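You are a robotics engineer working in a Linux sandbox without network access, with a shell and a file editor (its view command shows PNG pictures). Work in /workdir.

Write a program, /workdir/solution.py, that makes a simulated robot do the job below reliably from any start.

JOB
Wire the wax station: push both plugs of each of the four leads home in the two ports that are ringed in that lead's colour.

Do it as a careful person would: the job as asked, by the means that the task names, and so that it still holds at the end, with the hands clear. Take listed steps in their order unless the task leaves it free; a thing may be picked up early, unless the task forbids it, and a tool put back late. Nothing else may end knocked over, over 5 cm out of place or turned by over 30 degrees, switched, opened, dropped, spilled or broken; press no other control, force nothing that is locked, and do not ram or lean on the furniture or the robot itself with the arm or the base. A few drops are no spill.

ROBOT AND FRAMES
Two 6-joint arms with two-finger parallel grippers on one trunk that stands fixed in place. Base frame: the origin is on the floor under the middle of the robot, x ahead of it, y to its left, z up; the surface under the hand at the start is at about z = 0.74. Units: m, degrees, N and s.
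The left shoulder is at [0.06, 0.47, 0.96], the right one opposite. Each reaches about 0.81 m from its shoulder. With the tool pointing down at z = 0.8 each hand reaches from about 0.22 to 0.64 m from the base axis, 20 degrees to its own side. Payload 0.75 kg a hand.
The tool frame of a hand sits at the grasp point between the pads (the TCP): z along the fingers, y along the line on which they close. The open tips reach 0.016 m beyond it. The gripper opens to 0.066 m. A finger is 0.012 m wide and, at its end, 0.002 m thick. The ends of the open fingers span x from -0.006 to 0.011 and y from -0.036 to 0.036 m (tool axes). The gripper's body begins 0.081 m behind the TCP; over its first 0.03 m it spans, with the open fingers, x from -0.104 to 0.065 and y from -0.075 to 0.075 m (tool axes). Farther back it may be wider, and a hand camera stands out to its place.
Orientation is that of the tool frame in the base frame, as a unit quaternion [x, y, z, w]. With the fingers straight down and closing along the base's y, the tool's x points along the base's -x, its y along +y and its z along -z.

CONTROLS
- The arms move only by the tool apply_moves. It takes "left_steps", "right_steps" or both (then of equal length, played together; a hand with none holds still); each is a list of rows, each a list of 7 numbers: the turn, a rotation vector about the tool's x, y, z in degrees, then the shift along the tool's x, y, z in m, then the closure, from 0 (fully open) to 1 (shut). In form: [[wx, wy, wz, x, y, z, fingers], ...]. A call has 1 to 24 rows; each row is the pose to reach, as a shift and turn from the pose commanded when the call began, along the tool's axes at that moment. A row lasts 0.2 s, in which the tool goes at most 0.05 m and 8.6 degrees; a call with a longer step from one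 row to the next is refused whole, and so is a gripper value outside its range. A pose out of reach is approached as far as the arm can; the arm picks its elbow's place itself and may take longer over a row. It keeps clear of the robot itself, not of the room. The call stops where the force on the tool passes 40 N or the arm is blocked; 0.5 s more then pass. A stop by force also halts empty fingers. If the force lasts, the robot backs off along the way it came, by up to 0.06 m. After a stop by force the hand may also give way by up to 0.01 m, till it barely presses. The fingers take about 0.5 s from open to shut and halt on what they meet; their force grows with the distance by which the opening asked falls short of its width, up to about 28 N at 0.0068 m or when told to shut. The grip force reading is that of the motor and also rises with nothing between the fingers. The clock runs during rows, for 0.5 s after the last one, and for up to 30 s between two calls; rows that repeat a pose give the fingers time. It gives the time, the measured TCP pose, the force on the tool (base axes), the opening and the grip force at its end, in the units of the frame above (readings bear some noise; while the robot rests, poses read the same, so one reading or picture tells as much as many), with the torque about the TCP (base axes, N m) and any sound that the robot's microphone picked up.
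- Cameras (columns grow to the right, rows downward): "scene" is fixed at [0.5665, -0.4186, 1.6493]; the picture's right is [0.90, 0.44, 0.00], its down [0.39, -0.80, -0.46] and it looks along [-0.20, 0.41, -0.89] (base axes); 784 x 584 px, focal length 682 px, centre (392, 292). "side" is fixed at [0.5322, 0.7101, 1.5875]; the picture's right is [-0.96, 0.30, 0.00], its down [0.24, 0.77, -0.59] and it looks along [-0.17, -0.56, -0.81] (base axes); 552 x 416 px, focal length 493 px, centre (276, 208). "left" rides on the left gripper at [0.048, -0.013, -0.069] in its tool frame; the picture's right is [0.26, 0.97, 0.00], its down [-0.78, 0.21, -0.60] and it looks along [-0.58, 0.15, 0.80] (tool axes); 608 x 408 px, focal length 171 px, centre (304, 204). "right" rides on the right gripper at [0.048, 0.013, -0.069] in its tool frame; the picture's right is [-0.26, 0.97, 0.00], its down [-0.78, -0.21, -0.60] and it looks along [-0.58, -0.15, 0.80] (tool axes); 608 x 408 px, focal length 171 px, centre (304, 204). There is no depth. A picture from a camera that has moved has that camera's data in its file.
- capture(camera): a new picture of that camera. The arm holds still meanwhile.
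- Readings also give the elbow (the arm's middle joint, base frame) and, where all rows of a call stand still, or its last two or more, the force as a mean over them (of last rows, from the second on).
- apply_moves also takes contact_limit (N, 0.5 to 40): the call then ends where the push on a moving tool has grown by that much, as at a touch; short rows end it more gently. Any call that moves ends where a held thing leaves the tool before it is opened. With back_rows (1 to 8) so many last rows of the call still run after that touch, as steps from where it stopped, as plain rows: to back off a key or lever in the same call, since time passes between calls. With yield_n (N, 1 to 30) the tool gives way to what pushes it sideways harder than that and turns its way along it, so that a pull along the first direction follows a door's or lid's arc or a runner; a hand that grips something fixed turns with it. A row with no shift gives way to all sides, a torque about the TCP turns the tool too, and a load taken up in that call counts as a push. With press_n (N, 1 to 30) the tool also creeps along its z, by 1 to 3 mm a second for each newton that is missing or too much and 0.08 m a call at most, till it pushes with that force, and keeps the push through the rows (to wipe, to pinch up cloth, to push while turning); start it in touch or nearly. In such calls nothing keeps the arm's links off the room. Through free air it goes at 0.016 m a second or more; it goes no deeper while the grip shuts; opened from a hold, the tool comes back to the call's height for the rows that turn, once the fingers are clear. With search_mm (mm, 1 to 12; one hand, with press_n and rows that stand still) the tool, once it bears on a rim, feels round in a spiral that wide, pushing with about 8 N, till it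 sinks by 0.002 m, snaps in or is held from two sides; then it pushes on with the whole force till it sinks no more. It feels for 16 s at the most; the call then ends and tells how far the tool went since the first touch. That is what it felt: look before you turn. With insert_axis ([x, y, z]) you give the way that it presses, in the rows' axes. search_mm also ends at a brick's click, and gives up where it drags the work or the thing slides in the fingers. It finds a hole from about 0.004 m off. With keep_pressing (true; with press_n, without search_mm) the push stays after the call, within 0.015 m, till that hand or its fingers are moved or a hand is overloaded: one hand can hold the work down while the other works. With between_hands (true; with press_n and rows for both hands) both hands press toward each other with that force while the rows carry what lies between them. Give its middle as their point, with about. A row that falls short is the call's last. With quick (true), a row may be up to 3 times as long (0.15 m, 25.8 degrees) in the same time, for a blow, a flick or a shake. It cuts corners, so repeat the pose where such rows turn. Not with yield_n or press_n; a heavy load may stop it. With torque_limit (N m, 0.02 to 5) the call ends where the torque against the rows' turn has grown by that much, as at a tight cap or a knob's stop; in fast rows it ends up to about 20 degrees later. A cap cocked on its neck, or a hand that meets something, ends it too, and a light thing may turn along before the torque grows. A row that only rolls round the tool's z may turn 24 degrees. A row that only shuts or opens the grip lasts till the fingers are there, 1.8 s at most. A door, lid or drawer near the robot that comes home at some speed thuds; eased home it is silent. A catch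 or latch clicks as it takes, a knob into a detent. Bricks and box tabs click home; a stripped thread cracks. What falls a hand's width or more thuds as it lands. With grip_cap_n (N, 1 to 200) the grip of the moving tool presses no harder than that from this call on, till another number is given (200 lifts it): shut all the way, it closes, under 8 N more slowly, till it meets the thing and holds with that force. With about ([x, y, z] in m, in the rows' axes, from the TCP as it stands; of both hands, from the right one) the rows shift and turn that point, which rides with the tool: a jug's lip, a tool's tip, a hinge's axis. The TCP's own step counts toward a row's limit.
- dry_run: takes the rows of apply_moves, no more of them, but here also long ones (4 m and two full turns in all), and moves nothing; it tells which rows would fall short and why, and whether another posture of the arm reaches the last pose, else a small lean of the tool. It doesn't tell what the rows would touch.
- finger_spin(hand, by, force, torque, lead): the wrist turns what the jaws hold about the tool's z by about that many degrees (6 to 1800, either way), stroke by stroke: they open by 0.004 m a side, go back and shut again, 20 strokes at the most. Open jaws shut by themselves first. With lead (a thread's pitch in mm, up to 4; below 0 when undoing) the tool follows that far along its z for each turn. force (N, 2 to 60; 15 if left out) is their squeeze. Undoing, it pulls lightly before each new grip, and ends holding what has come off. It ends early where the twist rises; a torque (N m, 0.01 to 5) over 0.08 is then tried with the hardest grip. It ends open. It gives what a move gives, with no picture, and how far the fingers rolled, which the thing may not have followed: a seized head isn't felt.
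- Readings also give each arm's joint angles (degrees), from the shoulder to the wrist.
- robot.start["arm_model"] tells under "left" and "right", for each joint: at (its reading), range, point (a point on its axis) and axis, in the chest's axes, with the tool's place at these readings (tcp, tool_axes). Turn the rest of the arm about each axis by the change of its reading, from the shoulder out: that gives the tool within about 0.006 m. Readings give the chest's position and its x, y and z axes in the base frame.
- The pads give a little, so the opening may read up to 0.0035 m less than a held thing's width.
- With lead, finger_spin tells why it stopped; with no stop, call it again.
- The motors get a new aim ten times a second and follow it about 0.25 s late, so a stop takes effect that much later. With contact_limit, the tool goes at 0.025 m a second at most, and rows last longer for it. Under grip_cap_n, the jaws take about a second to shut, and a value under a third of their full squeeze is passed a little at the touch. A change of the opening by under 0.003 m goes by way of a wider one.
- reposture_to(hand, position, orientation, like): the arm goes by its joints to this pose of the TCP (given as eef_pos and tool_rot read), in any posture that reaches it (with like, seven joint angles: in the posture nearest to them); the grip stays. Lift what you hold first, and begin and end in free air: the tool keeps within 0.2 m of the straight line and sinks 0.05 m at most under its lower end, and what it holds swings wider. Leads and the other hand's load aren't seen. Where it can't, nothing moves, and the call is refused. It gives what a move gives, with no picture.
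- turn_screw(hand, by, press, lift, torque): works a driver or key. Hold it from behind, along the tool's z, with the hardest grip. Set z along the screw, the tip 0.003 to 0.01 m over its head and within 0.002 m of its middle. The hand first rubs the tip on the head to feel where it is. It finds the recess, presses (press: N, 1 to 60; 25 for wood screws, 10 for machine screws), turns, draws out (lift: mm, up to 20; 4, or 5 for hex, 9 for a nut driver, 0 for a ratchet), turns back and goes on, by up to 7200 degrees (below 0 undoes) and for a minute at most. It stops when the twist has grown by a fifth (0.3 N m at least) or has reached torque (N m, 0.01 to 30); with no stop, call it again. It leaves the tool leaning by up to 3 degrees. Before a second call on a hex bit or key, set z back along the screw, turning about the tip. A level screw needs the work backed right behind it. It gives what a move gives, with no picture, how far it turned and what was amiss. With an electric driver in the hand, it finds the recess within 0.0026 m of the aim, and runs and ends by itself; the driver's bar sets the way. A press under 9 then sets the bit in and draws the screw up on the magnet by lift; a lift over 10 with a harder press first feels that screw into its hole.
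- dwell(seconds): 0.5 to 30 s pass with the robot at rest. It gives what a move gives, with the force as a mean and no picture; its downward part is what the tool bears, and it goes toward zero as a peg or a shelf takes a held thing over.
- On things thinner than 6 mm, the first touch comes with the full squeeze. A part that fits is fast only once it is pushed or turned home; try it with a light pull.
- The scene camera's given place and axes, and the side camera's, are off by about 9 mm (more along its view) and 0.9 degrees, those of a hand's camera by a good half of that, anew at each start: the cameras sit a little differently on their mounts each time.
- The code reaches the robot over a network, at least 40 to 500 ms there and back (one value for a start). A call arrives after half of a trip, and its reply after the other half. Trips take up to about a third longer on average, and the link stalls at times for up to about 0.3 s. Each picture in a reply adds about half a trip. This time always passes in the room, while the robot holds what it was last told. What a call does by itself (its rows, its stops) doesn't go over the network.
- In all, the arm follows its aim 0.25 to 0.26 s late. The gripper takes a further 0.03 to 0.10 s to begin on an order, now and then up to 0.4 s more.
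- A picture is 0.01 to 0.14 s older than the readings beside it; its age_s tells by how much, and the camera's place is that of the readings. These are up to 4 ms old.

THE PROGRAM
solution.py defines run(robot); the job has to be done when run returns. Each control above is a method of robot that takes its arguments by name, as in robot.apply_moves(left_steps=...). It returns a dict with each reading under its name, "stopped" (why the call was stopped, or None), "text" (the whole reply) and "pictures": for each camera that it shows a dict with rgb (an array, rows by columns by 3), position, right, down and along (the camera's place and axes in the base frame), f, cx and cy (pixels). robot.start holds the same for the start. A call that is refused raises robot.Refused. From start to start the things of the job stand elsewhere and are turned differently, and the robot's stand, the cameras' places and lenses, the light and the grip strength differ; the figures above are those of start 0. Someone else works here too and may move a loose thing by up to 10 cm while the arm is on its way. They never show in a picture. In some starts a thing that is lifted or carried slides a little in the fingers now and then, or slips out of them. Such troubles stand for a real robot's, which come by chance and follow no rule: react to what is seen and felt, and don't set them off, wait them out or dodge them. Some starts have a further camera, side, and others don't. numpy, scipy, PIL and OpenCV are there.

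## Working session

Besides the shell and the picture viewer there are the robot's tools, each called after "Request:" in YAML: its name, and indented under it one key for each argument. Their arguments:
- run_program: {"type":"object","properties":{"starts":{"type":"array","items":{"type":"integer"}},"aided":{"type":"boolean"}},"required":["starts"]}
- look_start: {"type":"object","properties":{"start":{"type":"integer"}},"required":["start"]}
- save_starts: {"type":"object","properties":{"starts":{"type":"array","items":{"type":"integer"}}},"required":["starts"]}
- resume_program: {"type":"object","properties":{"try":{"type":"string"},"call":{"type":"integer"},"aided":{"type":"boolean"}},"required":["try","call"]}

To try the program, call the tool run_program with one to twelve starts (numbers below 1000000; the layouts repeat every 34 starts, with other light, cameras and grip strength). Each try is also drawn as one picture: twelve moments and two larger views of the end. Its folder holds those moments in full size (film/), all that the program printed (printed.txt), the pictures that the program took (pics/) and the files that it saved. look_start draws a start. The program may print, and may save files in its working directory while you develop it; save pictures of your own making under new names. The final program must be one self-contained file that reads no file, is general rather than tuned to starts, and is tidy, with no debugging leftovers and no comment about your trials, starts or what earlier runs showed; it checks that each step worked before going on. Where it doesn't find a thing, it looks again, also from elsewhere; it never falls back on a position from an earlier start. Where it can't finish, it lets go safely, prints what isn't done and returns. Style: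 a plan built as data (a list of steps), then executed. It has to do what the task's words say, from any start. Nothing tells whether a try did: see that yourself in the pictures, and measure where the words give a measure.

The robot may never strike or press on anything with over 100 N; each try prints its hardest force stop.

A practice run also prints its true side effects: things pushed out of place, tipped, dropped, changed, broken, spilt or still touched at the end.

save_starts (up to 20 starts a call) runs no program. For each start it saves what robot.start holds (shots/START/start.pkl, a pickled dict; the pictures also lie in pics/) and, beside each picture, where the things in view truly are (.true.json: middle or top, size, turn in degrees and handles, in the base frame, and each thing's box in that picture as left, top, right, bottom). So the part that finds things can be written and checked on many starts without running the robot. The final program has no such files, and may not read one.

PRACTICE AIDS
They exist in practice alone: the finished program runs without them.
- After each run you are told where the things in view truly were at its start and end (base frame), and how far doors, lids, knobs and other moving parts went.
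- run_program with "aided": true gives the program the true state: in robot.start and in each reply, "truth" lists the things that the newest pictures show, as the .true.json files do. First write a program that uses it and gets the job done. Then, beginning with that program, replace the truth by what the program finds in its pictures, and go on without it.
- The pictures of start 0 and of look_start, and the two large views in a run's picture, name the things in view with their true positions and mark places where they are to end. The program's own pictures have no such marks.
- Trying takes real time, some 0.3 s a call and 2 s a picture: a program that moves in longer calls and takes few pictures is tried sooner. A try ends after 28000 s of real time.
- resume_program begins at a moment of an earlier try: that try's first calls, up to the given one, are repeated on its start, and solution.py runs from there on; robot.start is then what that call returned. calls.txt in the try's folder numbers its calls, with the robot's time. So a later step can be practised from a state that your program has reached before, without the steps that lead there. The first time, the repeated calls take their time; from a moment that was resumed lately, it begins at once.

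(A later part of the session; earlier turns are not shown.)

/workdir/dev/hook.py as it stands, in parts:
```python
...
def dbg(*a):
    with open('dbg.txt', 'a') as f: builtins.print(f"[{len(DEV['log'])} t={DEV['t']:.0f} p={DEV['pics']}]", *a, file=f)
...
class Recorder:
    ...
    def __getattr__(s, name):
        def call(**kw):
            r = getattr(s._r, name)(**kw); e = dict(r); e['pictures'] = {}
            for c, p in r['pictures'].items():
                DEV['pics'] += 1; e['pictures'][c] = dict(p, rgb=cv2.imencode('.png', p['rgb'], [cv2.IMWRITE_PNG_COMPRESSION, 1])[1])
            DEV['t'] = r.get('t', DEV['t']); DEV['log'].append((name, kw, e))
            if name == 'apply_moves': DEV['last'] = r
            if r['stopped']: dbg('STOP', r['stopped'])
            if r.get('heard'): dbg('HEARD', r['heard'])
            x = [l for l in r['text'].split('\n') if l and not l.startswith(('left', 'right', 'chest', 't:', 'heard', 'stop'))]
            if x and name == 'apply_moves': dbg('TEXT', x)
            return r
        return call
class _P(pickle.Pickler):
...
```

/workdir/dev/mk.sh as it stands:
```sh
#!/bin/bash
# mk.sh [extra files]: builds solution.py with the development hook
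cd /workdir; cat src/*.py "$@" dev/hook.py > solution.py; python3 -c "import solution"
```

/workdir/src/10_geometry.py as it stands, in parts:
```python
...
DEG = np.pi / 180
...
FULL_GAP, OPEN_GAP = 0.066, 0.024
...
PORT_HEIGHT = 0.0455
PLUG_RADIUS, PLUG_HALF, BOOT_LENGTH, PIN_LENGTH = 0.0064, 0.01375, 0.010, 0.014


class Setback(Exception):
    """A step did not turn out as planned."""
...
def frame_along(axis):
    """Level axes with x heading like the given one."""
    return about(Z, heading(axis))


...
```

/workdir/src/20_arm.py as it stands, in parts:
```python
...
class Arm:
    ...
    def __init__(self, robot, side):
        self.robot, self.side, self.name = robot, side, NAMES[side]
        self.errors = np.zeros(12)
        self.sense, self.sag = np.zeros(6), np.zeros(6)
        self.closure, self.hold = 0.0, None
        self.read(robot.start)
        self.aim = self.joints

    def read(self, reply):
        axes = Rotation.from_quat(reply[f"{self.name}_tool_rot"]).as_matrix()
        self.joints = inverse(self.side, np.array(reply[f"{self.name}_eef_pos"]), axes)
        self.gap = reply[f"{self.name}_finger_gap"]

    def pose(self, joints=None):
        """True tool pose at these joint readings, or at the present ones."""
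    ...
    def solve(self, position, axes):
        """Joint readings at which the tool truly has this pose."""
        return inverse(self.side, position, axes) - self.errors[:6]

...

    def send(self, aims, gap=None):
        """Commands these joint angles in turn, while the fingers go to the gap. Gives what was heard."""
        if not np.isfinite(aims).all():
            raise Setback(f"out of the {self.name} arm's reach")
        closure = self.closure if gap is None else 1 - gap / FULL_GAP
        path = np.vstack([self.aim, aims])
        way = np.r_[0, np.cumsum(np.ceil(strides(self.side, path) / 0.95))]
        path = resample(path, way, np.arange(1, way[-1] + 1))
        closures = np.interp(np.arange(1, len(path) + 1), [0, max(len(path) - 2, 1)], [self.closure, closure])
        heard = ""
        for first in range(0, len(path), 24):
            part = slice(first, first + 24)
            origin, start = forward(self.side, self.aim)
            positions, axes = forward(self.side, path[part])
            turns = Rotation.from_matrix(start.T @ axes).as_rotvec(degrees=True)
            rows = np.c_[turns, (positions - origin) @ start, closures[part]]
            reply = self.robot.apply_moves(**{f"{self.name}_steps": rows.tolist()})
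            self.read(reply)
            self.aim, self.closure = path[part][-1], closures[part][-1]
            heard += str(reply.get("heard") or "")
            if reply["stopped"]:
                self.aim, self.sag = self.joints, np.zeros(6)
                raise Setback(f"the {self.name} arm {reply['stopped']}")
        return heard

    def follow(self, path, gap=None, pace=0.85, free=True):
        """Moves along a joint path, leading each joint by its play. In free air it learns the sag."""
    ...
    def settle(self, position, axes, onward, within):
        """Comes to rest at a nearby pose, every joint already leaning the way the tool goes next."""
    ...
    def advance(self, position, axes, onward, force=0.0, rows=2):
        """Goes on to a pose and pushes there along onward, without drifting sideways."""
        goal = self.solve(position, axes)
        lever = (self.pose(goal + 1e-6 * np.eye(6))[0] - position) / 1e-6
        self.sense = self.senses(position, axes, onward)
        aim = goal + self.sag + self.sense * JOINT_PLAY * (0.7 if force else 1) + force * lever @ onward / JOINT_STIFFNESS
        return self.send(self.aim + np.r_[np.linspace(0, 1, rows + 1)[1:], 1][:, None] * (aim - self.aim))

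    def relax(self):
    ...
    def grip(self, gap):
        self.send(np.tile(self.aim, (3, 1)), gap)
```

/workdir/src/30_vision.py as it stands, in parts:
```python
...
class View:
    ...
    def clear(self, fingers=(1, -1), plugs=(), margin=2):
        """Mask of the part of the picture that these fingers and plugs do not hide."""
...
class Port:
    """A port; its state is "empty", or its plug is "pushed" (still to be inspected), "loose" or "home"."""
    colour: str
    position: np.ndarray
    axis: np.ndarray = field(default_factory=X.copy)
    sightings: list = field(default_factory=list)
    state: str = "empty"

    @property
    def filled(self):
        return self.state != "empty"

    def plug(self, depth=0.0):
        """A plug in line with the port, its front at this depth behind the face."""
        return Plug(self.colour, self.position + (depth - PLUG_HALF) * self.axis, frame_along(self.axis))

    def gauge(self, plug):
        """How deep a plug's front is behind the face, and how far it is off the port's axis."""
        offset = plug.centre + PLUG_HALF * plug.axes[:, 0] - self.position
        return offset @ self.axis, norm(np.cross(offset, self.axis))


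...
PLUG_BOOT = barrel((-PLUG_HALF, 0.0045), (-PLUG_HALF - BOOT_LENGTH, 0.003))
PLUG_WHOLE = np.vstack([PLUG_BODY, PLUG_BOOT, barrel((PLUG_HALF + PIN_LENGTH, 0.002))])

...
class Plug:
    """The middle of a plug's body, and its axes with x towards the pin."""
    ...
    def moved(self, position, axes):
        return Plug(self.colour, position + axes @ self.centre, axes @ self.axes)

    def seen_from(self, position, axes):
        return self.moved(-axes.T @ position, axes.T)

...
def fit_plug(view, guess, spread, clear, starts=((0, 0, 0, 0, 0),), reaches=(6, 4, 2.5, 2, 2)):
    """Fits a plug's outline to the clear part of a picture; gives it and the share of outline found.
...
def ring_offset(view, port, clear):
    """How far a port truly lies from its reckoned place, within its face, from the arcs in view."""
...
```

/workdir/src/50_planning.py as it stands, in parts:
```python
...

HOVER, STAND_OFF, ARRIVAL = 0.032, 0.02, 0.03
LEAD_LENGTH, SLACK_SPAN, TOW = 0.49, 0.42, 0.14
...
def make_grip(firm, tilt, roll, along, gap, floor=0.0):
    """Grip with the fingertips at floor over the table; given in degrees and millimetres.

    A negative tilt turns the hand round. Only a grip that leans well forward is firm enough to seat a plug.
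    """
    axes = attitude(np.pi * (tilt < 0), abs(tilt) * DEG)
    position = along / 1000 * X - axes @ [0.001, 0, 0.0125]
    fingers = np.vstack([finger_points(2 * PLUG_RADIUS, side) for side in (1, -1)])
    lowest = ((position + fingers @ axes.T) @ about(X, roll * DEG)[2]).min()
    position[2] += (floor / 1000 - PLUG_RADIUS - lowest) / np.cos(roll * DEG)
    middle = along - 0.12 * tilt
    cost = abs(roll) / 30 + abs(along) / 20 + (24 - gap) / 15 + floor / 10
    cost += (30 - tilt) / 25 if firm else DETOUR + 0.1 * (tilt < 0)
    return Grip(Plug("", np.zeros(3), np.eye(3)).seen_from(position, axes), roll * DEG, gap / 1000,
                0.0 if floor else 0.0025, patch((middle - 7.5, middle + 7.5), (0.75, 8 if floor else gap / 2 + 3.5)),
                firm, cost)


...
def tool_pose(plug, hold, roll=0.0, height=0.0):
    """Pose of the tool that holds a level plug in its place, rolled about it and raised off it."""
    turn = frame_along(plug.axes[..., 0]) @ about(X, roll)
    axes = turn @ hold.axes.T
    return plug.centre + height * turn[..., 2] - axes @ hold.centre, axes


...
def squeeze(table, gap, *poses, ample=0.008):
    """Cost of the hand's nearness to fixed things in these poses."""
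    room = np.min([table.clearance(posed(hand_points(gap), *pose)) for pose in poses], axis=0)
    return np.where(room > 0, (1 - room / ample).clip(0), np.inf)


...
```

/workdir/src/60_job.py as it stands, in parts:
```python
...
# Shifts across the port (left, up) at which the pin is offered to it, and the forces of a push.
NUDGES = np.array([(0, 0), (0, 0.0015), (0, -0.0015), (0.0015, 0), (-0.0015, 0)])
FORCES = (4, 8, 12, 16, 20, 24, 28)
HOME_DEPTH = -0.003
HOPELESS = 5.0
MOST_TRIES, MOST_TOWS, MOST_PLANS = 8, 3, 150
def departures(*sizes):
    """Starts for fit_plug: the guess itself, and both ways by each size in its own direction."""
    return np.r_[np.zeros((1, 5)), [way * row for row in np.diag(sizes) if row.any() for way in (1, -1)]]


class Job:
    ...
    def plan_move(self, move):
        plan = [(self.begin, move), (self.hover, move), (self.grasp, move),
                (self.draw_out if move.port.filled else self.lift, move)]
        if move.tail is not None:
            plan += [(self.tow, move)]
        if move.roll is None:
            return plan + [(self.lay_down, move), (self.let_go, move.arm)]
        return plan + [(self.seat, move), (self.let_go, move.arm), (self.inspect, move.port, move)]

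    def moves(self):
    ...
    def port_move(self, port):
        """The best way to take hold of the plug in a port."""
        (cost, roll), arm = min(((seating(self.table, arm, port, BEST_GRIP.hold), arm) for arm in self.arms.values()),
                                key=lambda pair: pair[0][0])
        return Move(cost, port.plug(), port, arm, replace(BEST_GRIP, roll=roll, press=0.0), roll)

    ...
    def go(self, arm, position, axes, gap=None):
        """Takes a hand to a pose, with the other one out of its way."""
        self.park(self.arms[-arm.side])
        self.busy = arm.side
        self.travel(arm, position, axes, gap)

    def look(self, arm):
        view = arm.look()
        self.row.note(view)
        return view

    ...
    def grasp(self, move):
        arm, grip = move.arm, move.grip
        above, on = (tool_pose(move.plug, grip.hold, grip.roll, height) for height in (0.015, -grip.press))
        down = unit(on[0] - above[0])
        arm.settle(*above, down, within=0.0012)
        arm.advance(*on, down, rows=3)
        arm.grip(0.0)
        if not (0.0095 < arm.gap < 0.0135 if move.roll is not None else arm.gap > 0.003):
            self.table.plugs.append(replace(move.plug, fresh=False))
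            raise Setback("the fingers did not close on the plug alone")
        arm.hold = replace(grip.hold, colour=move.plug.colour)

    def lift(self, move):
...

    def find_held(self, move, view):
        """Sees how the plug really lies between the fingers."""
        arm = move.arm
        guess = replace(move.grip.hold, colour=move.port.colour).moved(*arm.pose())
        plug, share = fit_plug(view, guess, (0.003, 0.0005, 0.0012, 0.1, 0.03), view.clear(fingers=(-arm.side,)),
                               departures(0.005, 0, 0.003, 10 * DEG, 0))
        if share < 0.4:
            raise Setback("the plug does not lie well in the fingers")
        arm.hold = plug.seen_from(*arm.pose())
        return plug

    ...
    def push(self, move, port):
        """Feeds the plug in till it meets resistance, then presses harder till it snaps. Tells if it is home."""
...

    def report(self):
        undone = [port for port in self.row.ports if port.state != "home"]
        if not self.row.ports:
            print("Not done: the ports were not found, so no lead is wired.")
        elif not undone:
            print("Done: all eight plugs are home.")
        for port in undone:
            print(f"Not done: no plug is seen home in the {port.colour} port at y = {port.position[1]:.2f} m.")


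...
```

View /workdir/dev/a.png

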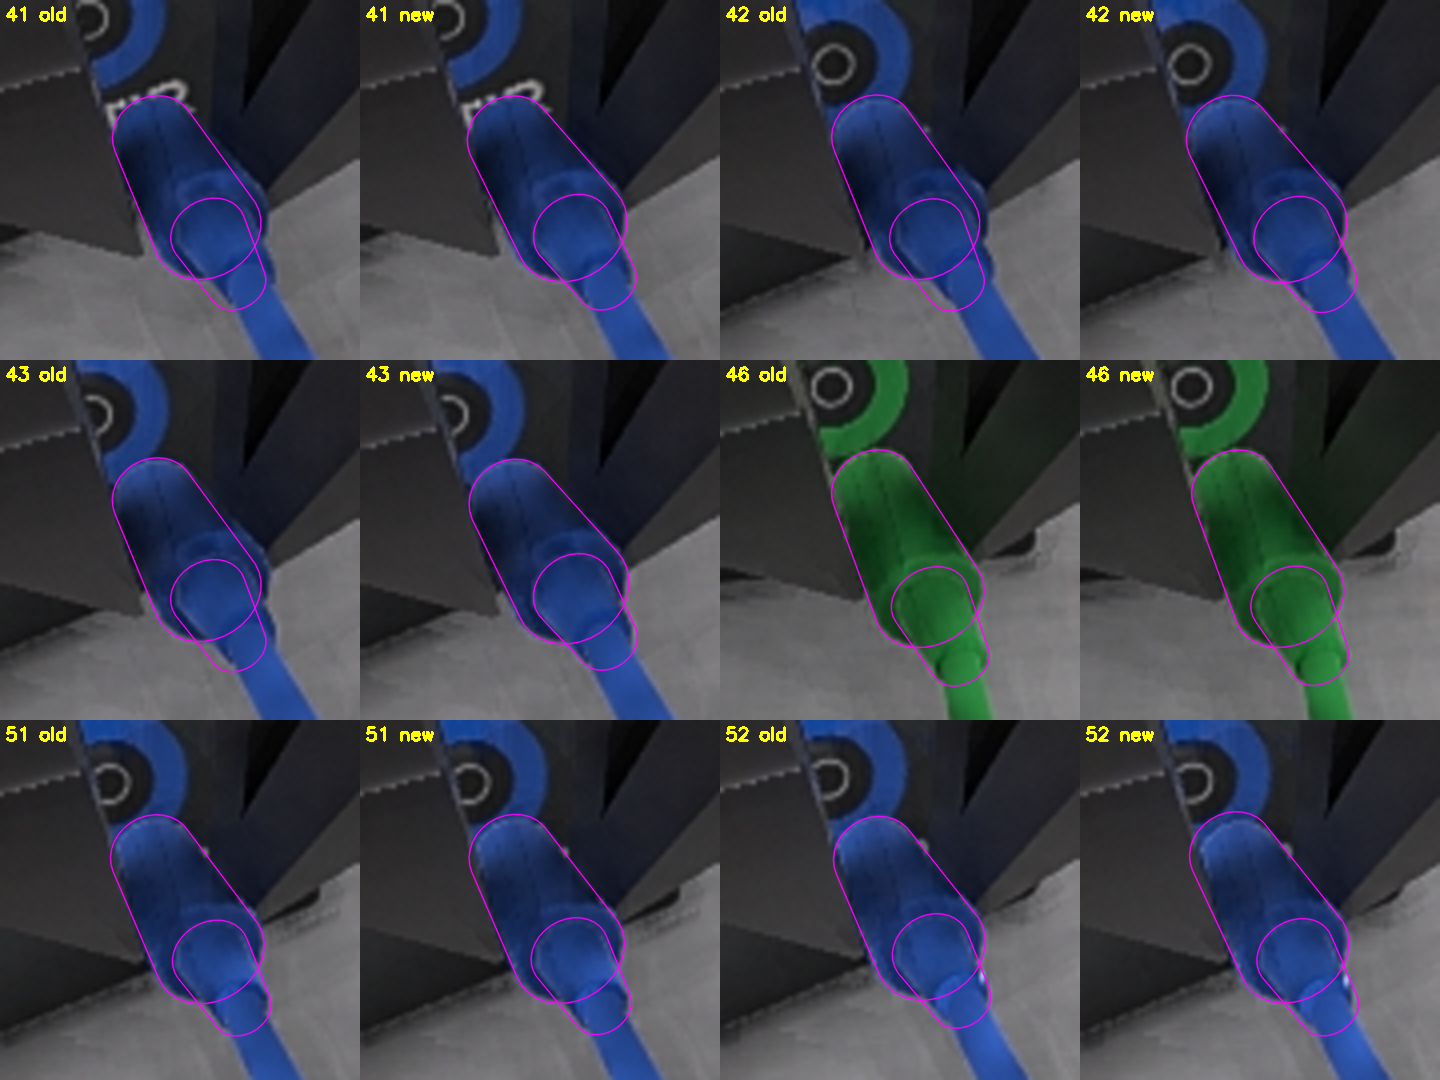

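```bash
cd /workdir; python3 - <<'E'
import re
def sub(f,a,b,n=1):
    s=open(f).read(); assert s.count(a)>=1,(f,a); open(f,'w').write(s.replace(a,b) if n==0 else s.replace(a,b,n))
f='src/10_geometry.py'
sub(f,'''PLUG_RADIUS, PLUG_HALF, BOOT_LENGTH, PIN_LENGTH = 0.0064, 0.01375, 0.010, 0.014
''','''PLUG_RADIUS, PLUG_HALF, BOOT_LENGTH = 0.0064, 0.01375, 0.010
PINS = {"red": 0.009, "yellow": 0.0127, "green": 0.009, "blue": 0.009}
''')
f='src/30_vision.py'
sub(f,'PLUG_HALF + PIN_LENGTH','PLUG_HALF + 0.014')
sub(f,'''    state: str = "empty"

''','''    state: str = "empty"
    snapped: bool = False

''')
f='src/20_arm.py'
sub(f,'''        self.closure, self.hold = 0.0, None
''','''        self.closure, self.hold, self.heard = 0.0, None, ""
''')
sub(f,'''        self.gap = reply[f"{self.name}_finger_gap"]
''','''        self.gap = reply[f"{self.name}_finger_gap"]
        self.heard += str(reply.get("heard") or "")
''')
sub(f,'''    def send(self, aims, gap=None):
        """Commands these joint angles in turn, while the fingers go to the gap. Gives what was heard."""''','''    def send(self, aims, gap=None, may_stop=False):
        """Commands these joint angles in turn, while the fingers go to the gap."""''')
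sub(f,'''        heard = ""
        for first''','''        for first''')
sub(f,'''            heard += str(reply.get("heard") or "")
            if reply["stopped"]:
                self.aim, self.sag = self.joints, np.zeros(6)
                raise Setback(f"the {self.name} arm {reply['stopped']}")
        return heard
''','''            if reply["stopped"]:
                self.aim, self.sag = self.joints, np.zeros(6)
                if may_stop:
                    return
                raise Setback(f"the {self.name} arm {reply['stopped']}")
''')
sub(f,'''        """Goes on to a pose and pushes there along onward, without drifting sideways."""''','''        """Goes on to a pose and pushes there along onward, without drifting sideways; a stop ends the push."""''')
sub(f,'''        return self.send(self.aim + np.r_[np.linspace(0, 1, rows + 1)[1:], 1][:, None] * (aim - self.aim))
''','''        shares = np.r_[np.linspace(0, 1, rows + 1)[1:], 1]
        self.send(self.aim + shares[:, None] * (aim - self.aim), may_stop=force > 0)

    def creep(self, position, axes, onward):
        """Takes a short step through free air, and learns from how it ends."""
        self.advance(position, axes, onward)
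        self.sag = self.sag + 0.5 * (self.solve(position, axes) - self.joints)
''')
f='src/50_planning.py'
sub(f,'HOVER, STAND_OFF, ARRIVAL = 0.032, 0.02, 0.03','HOVER, ARRIVAL = 0.032, 0.03')
sub(f,'''A negative tilt turns the hand round. Only a grip that leans well forward is firm enough to seat a plug.''','''A negative tilt turns the hand round. Only a firm grip, which leans well forward, can seat a plug.''')
f='src/60_job.py'
sub(f,'''NUDGES = np.array([(0, 0), (0, 0.0015), (0, -0.0015), (0.0015, 0), (-0.0015, 0)])
FORCES = (4, 8, 12, 16, 20, 24, 28)
HOME_DEPTH = -0.003
''','''NUDGES = np.array([(0, 0), (0, 0), (0, 0.0015), (0, -0.0015), (0.0015, 0), (-0.0015, 0)])
FORCES = (4, 8, 12, 16, 20, 24, 28, 32, 36, 36)
# How far short of the face a plug may seem and yet be home, if it was heard to snap in and if not.
HOME_GAP = {True: 0.0025, False: 0.0008}
''')
sub(f,'''        plan = [(self.begin, move), (self.hover, move), (self.grasp, move),
                (self.draw_out if move.port.filled else self.lift, move)]
        if move.tail is not None:
            plan += [(self.tow, move)]
        if move.roll is None:
            return plan + [(self.lay_down, move), (self.let_go, move.arm)]
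        return plan + [(self.seat, move), (self.let_go, move.arm), (self.inspect, move.port, move)]
''','''        take = [(self.begin, move), (self.hover, move), (self.grasp, move)]
        finish = [(self.let_go, move.arm), (self.inspect, move.port, move)]
        if move.port.filled and move.tail is None and self.tries[move.port, "press"] % 3:
            return take + [(self.press, move, move.port)] + finish
        take += [(self.draw_out if move.port.filled else self.lift, move)]
        if move.tail is not None:
            take += [(self.tow, move)]
        if move.roll is None:
            return take + [(self.lay_down, move), (self.let_go, move.arm)]
        return take + [(self.seat, move)] + finish
''')
sub(f,'''        above, on = (tool_pose(move.plug, grip.hold, grip.roll, height) for height in (0.015, -grip.press))
''','''        press = np.clip(grip.press + self.row.table + PLUG_RADIUS - move.plug.centre[2], 0, grip.press)
        above, on = (tool_pose(move.plug, grip.hold, grip.roll, height) for height in (0.015, -press))
''')
sub(f,'''        arm.hold = replace(grip.hold, colour=move.plug.colour)
''','''        arm.hold = Plug(move.plug.colour, move.plug.seen_from(*arm.pose()).centre * [1, 0, 1], grip.hold.axes)
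''')
s=open(f).read()
a=s.index('    def find_held('); b=s.index('    def report(')
s=s[:a]+'''    def find_held(self, arm, view):
        """Sees how the plug really lies between the fingers."""
        plug, share = fit_plug(view, arm.hold.moved(*arm.pose()), (0.003, 0.0005, 0.0018, 0.12, 0.04),
                               view.clear(fingers=(-arm.side,)), departures(0.005, 0, 0.003, 10 * DEG, 0))
        if share < 0.4 or arm.gap < 0.008:
            raise Setback("the plug does not lie well in the fingers")
        arm.hold = plug.seen_from(*arm.pose())
        return plug

    def find_port(self, port, view, plug):
        """The port as this picture shows it, beside the plug."""
        return replace(port, position=port.position + ring_offset(view, port, view.clear(plugs=[plug])))

    def seat(self, move):
        """Lines the pin up with the port by sight and presses it in; after a miss it tries a little aside."""
        arm = move.arm
        for nudge in NUDGES:
            self.go(arm, *tool_pose(move.port.plug(-ARRIVAL), arm.hold, move.roll))
            view = self.look(arm)
            target = self.find_port(move.port, view, self.find_held(arm, view))
            target.position = target.position + frame_along(target.axis)[:, 1:] @ nudge
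            if squeeze(self.table, arm.gap, tool_pose(move.port.plug(), arm.hold, move.roll)) > 1:
                raise Setback("the plug has slid too far back in the fingers")
            self.offer(move, target)
            if self.press(move, target):
                return
            self.draw_out(move)
        raise Setback("the plug does not go in")

    def offer(self, move, target):
        """Brings the tip of the pin to the port's mouth in short steps, starting over if it strays."""
        arm = move.arm
        poses = [tool_pose(target.plug(-PINS[target.colour] - short), arm.hold, move.roll)
                 for short in (0.012, 0.009, 0.006, 0.003, 0.0)]
        for _ in range(3):
            arm.settle(*poses[0], target.axis, within=0.0015)
            for pose in poses[1:-1]:
                arm.creep(*pose, target.axis)
            if target.gauge(arm.hold.moved(*arm.pose()))[1] < 0.0012:
                break
        arm.advance(*poses[-1], target.axis)

    def press(self, move, target):
        """Presses harder and harder till the plug snaps home. Tells whether the pin is in the port."""
        arm, port, pin = move.arm, move.port, PINS[target.colour]
        arm.heard = ""
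        depth, _ = target.gauge(arm.hold.moved(*arm.pose()))
        for force in FORCES:
            arm.advance(*tool_pose(target.plug(depth), arm.hold, move.roll), target.axis, force)
            depth, astray = target.gauge(arm.hold.moved(*arm.pose()))
            if "snap" in arm.heard:
                arm.advance(*tool_pose(target.plug(depth), arm.hold, move.roll), target.axis, force)
                break
            if not port.filled and (astray > 0.0045 or force > 10 and depth < 0.00012 * force - pin):
                return False
            if depth > 0.005:
                break
        port.state, port.snapped = "pushed", "snap" in arm.heard
        self.tries[port, "press"] += 1
        return True

    def draw_out(self, move):
        """Draws the pin straight out of the port, or off the face."""
        arm, port = move.arm, move.port
        port.snapped = False
        for force in (0, 0, 6, 12, 18, 18, 18, 18):
            if port.gauge(arm.hold.moved(*arm.pose()))[0] < -PINS[port.colour] - 0.003 or arm.gap < 0.003:
                port.state = "empty"
                return
            arm.advance(arm.pose()[0] - 0.007 * port.axis, arm.pose()[1], -port.axis, force)
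        arm.hold, port.state = None, "pushed"
        raise Setback("the plug sticks in the port")

    def inspect(self, port, just_left=None):
        """Sees from above whether a port's plug is home."""
        move = just_left or self.port_move(port)
        if not just_left:
            self.go(move.arm, *tool_pose(move.plug, move.grip.hold, move.roll, HOVER), gap=OPEN_GAP)
        view = move.arm.look()
        seen = self.find_port(port, view, port.plug())
        plug, share = fit_plug(view, seen.plug(-0.001), (0.004, 0.0005, 0.0004, 0.03, 0.03), view.clear(),
                               departures(0.005, 0, 0, 0, 0))
        port.state = "empty" if share < 0.35 else "home" if -seen.gauge(plug)[0] < HOME_GAP[port.snapped] else "loose"
        if port.state != "home":
            raise Setback(f"a {port.colour} port is {port.state}")

'''+s[b:]
open(f,'w').write(s)
f='dev/hook.py'
sub(f,"'heard', 'stop'))]","'heard', 'stop'))]")
s=open(f).read()
s=s.replace("""            x = [l for l in r['text'].split('\\n') if l and not l.startswith(('left', 'right', 'chest', 't:', 'heard', 'stop'))]
            if x and name == 'apply_moves': dbg('TEXT', x)
""","""            x = [l for l in r['text'].split('\\n') if l and not l.startswith(('left', 'right', 'chest', 't:', 'heard', 'stop'))]
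            if x and name == 'apply_moves': dbg('TEXT', x)
""").replace("dbg('STOP', r['stopped'])","dbg('STOP', r['stopped'][:70])")
open(f,'w').write(s)
E
grep -n "TEXT" -B2 dev/hook.py; grep -m2 TEXT runs/011*/dbg.txt; grep -n "PIN_LENGTH\|STAND_OFF\|HOME_DEPTH" src/* dev/hook.py dev/mock.py; cat dev/mock.py
```

```text
21-            if r.get('heard'): dbg('HEARD', r['heard'])
22-            x = [l for l in r['text'].split('\n') if l and not l.startswith(('left', 'right', 'chest', 't:', 'heard', 'stop'))]
23:            if x and name == 'apply_moves': dbg('TEXT', x)
[86 t=154 p=22] TEXT ['stops so far: 1', 'stopped in row 3 (left hand): the arm was blocked; the commanded pose is now the measured one']
[87 t=155 p=22] TEXT ['stops so far: 1']
exec(open('/workdir/dev/lib.py').read())
import json,time,io,contextlib
YS=np.array([.354,.294,.138,.082,.026,-.03,-.166,-.296]); COL='red yellow yellow red green blue blue green'.split()
class Fake:
    class Refused(Exception): pass
    def __init__(s,start):
        s.start=start; s.t=0; s.calls=0; s.pose={h:(np.array(start[h+'_eef_pos']),Rotation.from_quat(start[h+'_tool_rot']).as_matrix()) for h in ('left','right')}; s.gap=dict(left=.066,right=.066); s.minclear=1; s.job=None; s.minarm=1; s.snap=0
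    def apply_moves(s,**kw):
        (k,rows),=kw.items(); h=k.split('_')[0]; p,R=s.pose[h]; rows=np.array(rows); assert len(rows)<=24
        st=np.diff(np.r_[np.zeros((1,7)),rows],axis=0); assert norm(st[:,3:6]).max()<=0.05,norm(st[:,3:6]).max()
        Q=rot(np.r_[np.zeros((1,3)),rows[:,:3]]*DEG); assert Rotation.from_matrix(transposed(Q[:-1])@Q[1:]).magnitude().max()<8.6*DEG
        P=p+rows[:,3:6]@R.T; A=R@Q[1:]; s.pose[h]=P[-1],A[-1]; s.gap[h]=max((1-rows[-1,6])*.066,0.0115); s.t+=0.2*len(rows)+0.8; s.calls+=1
        o='left' if h=='right' else 'right'; H=posed(hand_points(s.gap[h]),P,A); s.minarm=min(s.minarm,norm(H[:,::5,None]-posed(hand_points(.03),*s.pose[o])[::5]).min())
        if s.job.row.ports and len(rows)>9: s.minclear=min(s.minclear,s.job.table.clearance(H).min())
        r=dict(stopped=None)
        for g in s.pose: r[g+'_eef_pos']=s.pose[g][0]; r[g+'_tool_rot']=Rotation.from_matrix(s.pose[g][1]).as_quat(); r[g+'_finger_gap']=s.gap[g]
        return r
class MJob(Job):
    def look(s,arm): s.robot.t+=0.5
    def calibrate(s):
        s.row.ports=s.P; s.row.calibrate=lambda:None; s.table.plugs=list(s.T)
    def look_down(s,target,distance):
        s.table.study=lambda v:None; Job.look_down(s,target,distance)
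        s.table.plugs=[p for p in s.table.plugs if norm(p.centre-target)>0.15]+[p for p in s.T if norm(p.centre-target)<=0.15]
        for p in s.T:
            if norm(p.centre-target)<=0.15: p.fresh=True
    def hover(s,m):
        s.go(m.arm,*tool_pose(m.plug,m.grip.hold,m.grip.roll,HOVER),gap=m.grip.gap); s.table.plugs=[p for p in s.table.plugs if p is not m.plug]; s.T=[p for p in s.T if p is not m.plug]; s.log.append(f"{m.plug.colour[0]}{m.arm.name[0].upper()}{'' if m.roll is not None else '*'}{round(m.grip.roll/DEG) or ''}/{'' if m.roll is None else round(m.roll/DEG)}")
    def lay_down(s,m): Job.lay_down(s,m); s.T.append(s.table.plugs[-1]); s.log.append(str(np.round(s.T[-1].centre[:2],2))+str(round(heading(s.T[-1].axes[:,0])/DEG)))
    def tow(s,m):
        a=m.tail.centre; Job.tow(s,m); m.tail.axes=frame_along(a-m.tail.centre); s.log.append('tow'+str(np.round(m.arm.pose()[0],2))+str(np.round(m.tail.centre[:2]-a[:2],2)))
    def draw_out(s,m): m.port.state='empty'; s.log.append('OUT')
    def find_held(s,m,v): return None
    def find_port(s,p,v,pl): return replace(p)
    def push(s,m,port):
        m.arm.advance(*tool_pose(port.plug(-0.001),m.arm.hold,m.roll),port.axis); s.robot.t+=12; return True
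    def inspect(s,port,just_left=None):
        if not just_left: m=s.port_move(port); s.go(m.arm,*tool_pose(m.plug,m.grip.hold,m.roll,HOVER),gap=OPEN_GAP)
        port.state='home'
JOINT_PLAY[:]=0
for n in map(int,sys.argv[1:]):
    rng=np.random.default_rng(n); st=pickle.load(open(f'/workdir/shots/{n%34}/start.pkl','rb')); T=json.load(open(f'/workdir/shots/{n%34}/pics/000_scene.true.json'))['things']
    R=Fake(st); J=MJob(R); R.job=J; J.T=[]; J.log=[]
    for t in T:
        if 'plug' in t['name']:
            col=t['name'].split()[0]; c=np.array(t['centre']); ks=[np.array(k) for u in T if u['name']==col+' lead' for k in u['corners']]
            if not ks: continue
            a=unit((c-min(ks,key=lambda k:norm(k-c)))*[1,1,0]); J.T.append(Plug(col,c,frame_along(a)))
    fx=max(rng.uniform(.47,.57),max(p.centre[0] for p in J.T)+0.012); ys=(YS+rng.uniform(-.12,.12))*rng.choice([1,-1])
    J.P=sorted([Port(c,np.array([fx,y,.7855])) for c,y in zip(COL,ys)],key=lambda p:-p.position[1])
    t0=time.process_time(); out=io.StringIO()
    with contextlib.redirect_stdout(out):
        for k in range(MOST_PLANS):
            plan=J.next_plan()
            if not plan: break
            J.execute(plan)
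        for a in J.arms.values(): J.execute([(J.park,a)])
    print(n,'home',sum(p.state=='home' for p in J.P),'left',len(J.T),'fx %.2f t %.0f calls %d cpu %.1f clear %.4f arms %.2f'%(fx,R.t,R.calls,time.process_time()-t0,R.minclear,R.minarm),' '.join(J.log),*[l for l in out.getvalue().split('\n') if 'fail' in l][:4])
    for p in J.T:
        print('   left',p.colour,p.centre,round(heading(p.axes[:,0])/DEG),'ports',ys.round(2))
        for g in GRIPS:
            poses=[tool_pose(p,g.hold,g.roll,h) for h in (0,HOVER)]; room=min(J.table.clearance(posed(hand_points(g.gap),*q)) for q in poses)
            m=[min(joint_margin(a.solve(*q)) for q in poses)/DEG for a in J.arms.values()]
            if room>-0.003: print('     ',g.hold.centre,g.hold.axes[:,0],round(g.roll/DEG),'room %.4f'%room,np.round(m))
```

```bash
cd /workdir; dev/mk.sh
```

```text
(no output)
```

Request:
run_program:
  starts: [1,2]

```text
start 1: the program ran to its end; ended at 1695 s after 843 calls; force stops 1, the hardest at 40 N; side effects: none; picture: runs/014_start1/film.png
truly, at the start (base frame, m): green lead middle [0.286, -0.113, 0.743]; green plug middle [0.243, 0.129, 0.746], turned -170.0 degrees; green plug middle [0.33, -0.355, 0.746], turned 11.0 degrees; red lead middle [0.296, 0.093, 0.743]; red plug middle [0.27, 0.338, 0.746], turned -174.0 degrees; red plug middle [0.323, -0.151, 0.746], turned 7.0 degrees; blue lead middle [0.479, -0.104, 0.742]; blue plug middle [0.497, 0.141, 0.746], turned 173.0 degrees; blue plug middle [0.461, -0.349, 0.746], turned -3.0 degrees; yellow lead middle [0.437, 0.189, 0.743]; yellow plug middle [0.425, 0.436, 0.746], turned 3.0 degrees; yellow plug middle [0.448, -0.059, 0.746], turned -178.0 degrees
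truly, at the end (base frame, m): green lead middle [0.418, -0.119, 0.759]; green plug middle [0.495, 0.022, 0.785], turned -91.0 degrees; green plug middle [0.495, -0.299, 0.784], turned -98.0 degrees; red lead middle [0.389, 0.198, 0.762]; red plug middle [0.496, 0.35, 0.785], turned 89.0 degrees; red plug middle [0.496, 0.078, 0.786], turned 89.0 degrees; blue lead middle [0.456, -0.042, 0.781]; blue plug middle [0.496, -0.17, 0.785], turned 90.0 degrees; blue plug middle [0.366, -0.064, 0.747], turned -97.0 degrees; yellow lead middle [0.456, 0.138, 0.782]; yellow plug middle [0.497, 0.29, 0.785], turned 86.0 degrees; yellow plug middle [0.497, 0.134, 0.785], turned -89.0 degrees
Blue plug, right hand: seat it.
Step 'seat' failed: the plug does not go in.
Yellow plug, left hand: seat it.
Blue plug, right hand: seat it.
Blue plug, right hand: seat it.
Green plug, left hand: seat it.
Green plug, right hand: seat it.
Yellow plug, right hand: lay it.
Yellow plug, left hand: seat it.
Step 'seat' failed: the plug does not lie well in the fingers.
Yellow plug, left hand: seat it.
Red plug, left hand: seat it.
Red plug, left hand: seat it.
Step 'hover' failed: the plug is not where it was.
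Red plug, right hand: lay it.
Step 'hover' failed: the plug is not where it was.
Red plug, right hand: lay it.
Step 'hover' failed: the plug is not where it was.
Red plug, left hand: seat it.
Step 'hover' failed: the plug is not where it was.
Red plug, right hand: lay it.
Step 'hover' failed: the plug is not where it was.
Red plug, left hand: seat it.
Red plug, left hand: seat it.
Step 'inspect' failed: a blue port is empty.
Blue plug, right hand: lay it.
Step 'hover' failed: the plug is not where it was.
Blue plug, left hand: seat it.
Step 'hover' failed: the plug is not where it was.
Blue plug, left hand: seat it.
Step 'hover' failed: the plug is not where it was.
Blue plug, right hand: lay it.
Step 'hover' failed: the plug is not where it was.
Blue plug, right hand: lay it.
Step 'hover' failed: the plug is not where it was.
Blue plug, left hand: seat it.
Step 'hover' failed: the plug is not where it was.
Blue plug, right hand: seat it.
Step 'tow' failed: the right arm stopped in row 12 (right hand): the force on the tool passed its limit at 40 N (the readings are from after the stop); the commanded pose is now the measured one.
Blue plug, right hand: seat it.
Step 'hover' failed: the plug is not where it was.
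Blue plug, right hand: lay it.
Blue plug, right hand: lay it.
Blue plug, right hand: seat it.
Step 'seat' failed: the plug does not go in.
Blue plug, right hand: lay it.
Blue plug, right hand: seat it.
Not done: no plug is seen home in the blue port at y = -0.04 m.

start 2: the program ran to its end; ended at 738 s after 359 calls; force stops 0; side effects: none; picture: runs/014_start2/film.png
truly, at the start (base frame, m): green lead middle [0.262, -0.05, 0.743]; green plug middle [0.288, 0.195, 0.746], turned 173.0 degrees; green plug middle [0.237, -0.294, 0.746], turned -5.0 degrees; red lead middle [0.431, 0.279, 0.743]; red plug middle [0.393, 0.522, 0.746], turned -171.0 degrees; red plug middle [0.471, 0.037, 0.746], turned 10.0 degrees; blue lead middle [0.32, 0.001, 0.742]; blue plug middle [0.354, 0.245, 0.746], turned 170.0 degrees; blue plug middle [0.287, -0.242, 0.746], turned -7.0 degrees; yellow lead middle [0.402, 0.141, 0.743]; yellow plug middle [0.371, 0.387, 0.746], turned 8.0 degrees; yellow plug middle [0.432, -0.105, 0.746], turned -174.0 degrees
truly, at the end (base frame, m): green lead middle [0.399, -0.144, 0.76]; green plug middle [0.496, 0.022, 0.785], turned 72.0 degrees; green plug middle [0.496, -0.3, 0.786], turned 80.0 degrees; red lead middle [0.385, 0.219, 0.762]; red plug middle [0.496, 0.35, 0.785], turned 91.0 degrees; red plug middle [0.496, 0.078, 0.785], turned -90.0 degrees; blue lead middle [0.371, -0.114, 0.762]; blue plug middle [0.496, -0.034, 0.785], turned -92.0 degrees; blue plug middle [0.496, -0.17, 0.785], turned -86.0 degrees; yellow lead middle [0.377, 0.19, 0.76]; yellow plug middle [0.498, 0.29, 0.785], turned -93.0 degrees; yellow plug middle [0.498, 0.134, 0.785], turned 90.0 degrees
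Red plug, left hand: seat it.
Yellow plug, left hand: seat it.
Red plug, left hand: seat it.
Green plug, left hand: seat it.
Green plug, right hand: seat it.
Step 'seat' failed: the plug does not go in.
Green plug, right hand: seat it.
Blue plug, right hand: seat it.
Yellow plug, left hand: seat it.
Blue plug, left hand: seat it.
Done: all eight plugs are home.
```

```bash
cd /workdir; ls runs; for r in runs/014*; do tail -1 $r/dbg.txt; done
```

```text
003_start0
004_start0
005_start0
005_start12
006_start0
007_start0
008_start0
009_start0
010_start0
011_start0
012_start0
013_start0
014_start1
014_start2
[843 t=1695 p=137] END real 2503 cpu 180
[359 t=738 p=62] END real 865 cpu 55
```

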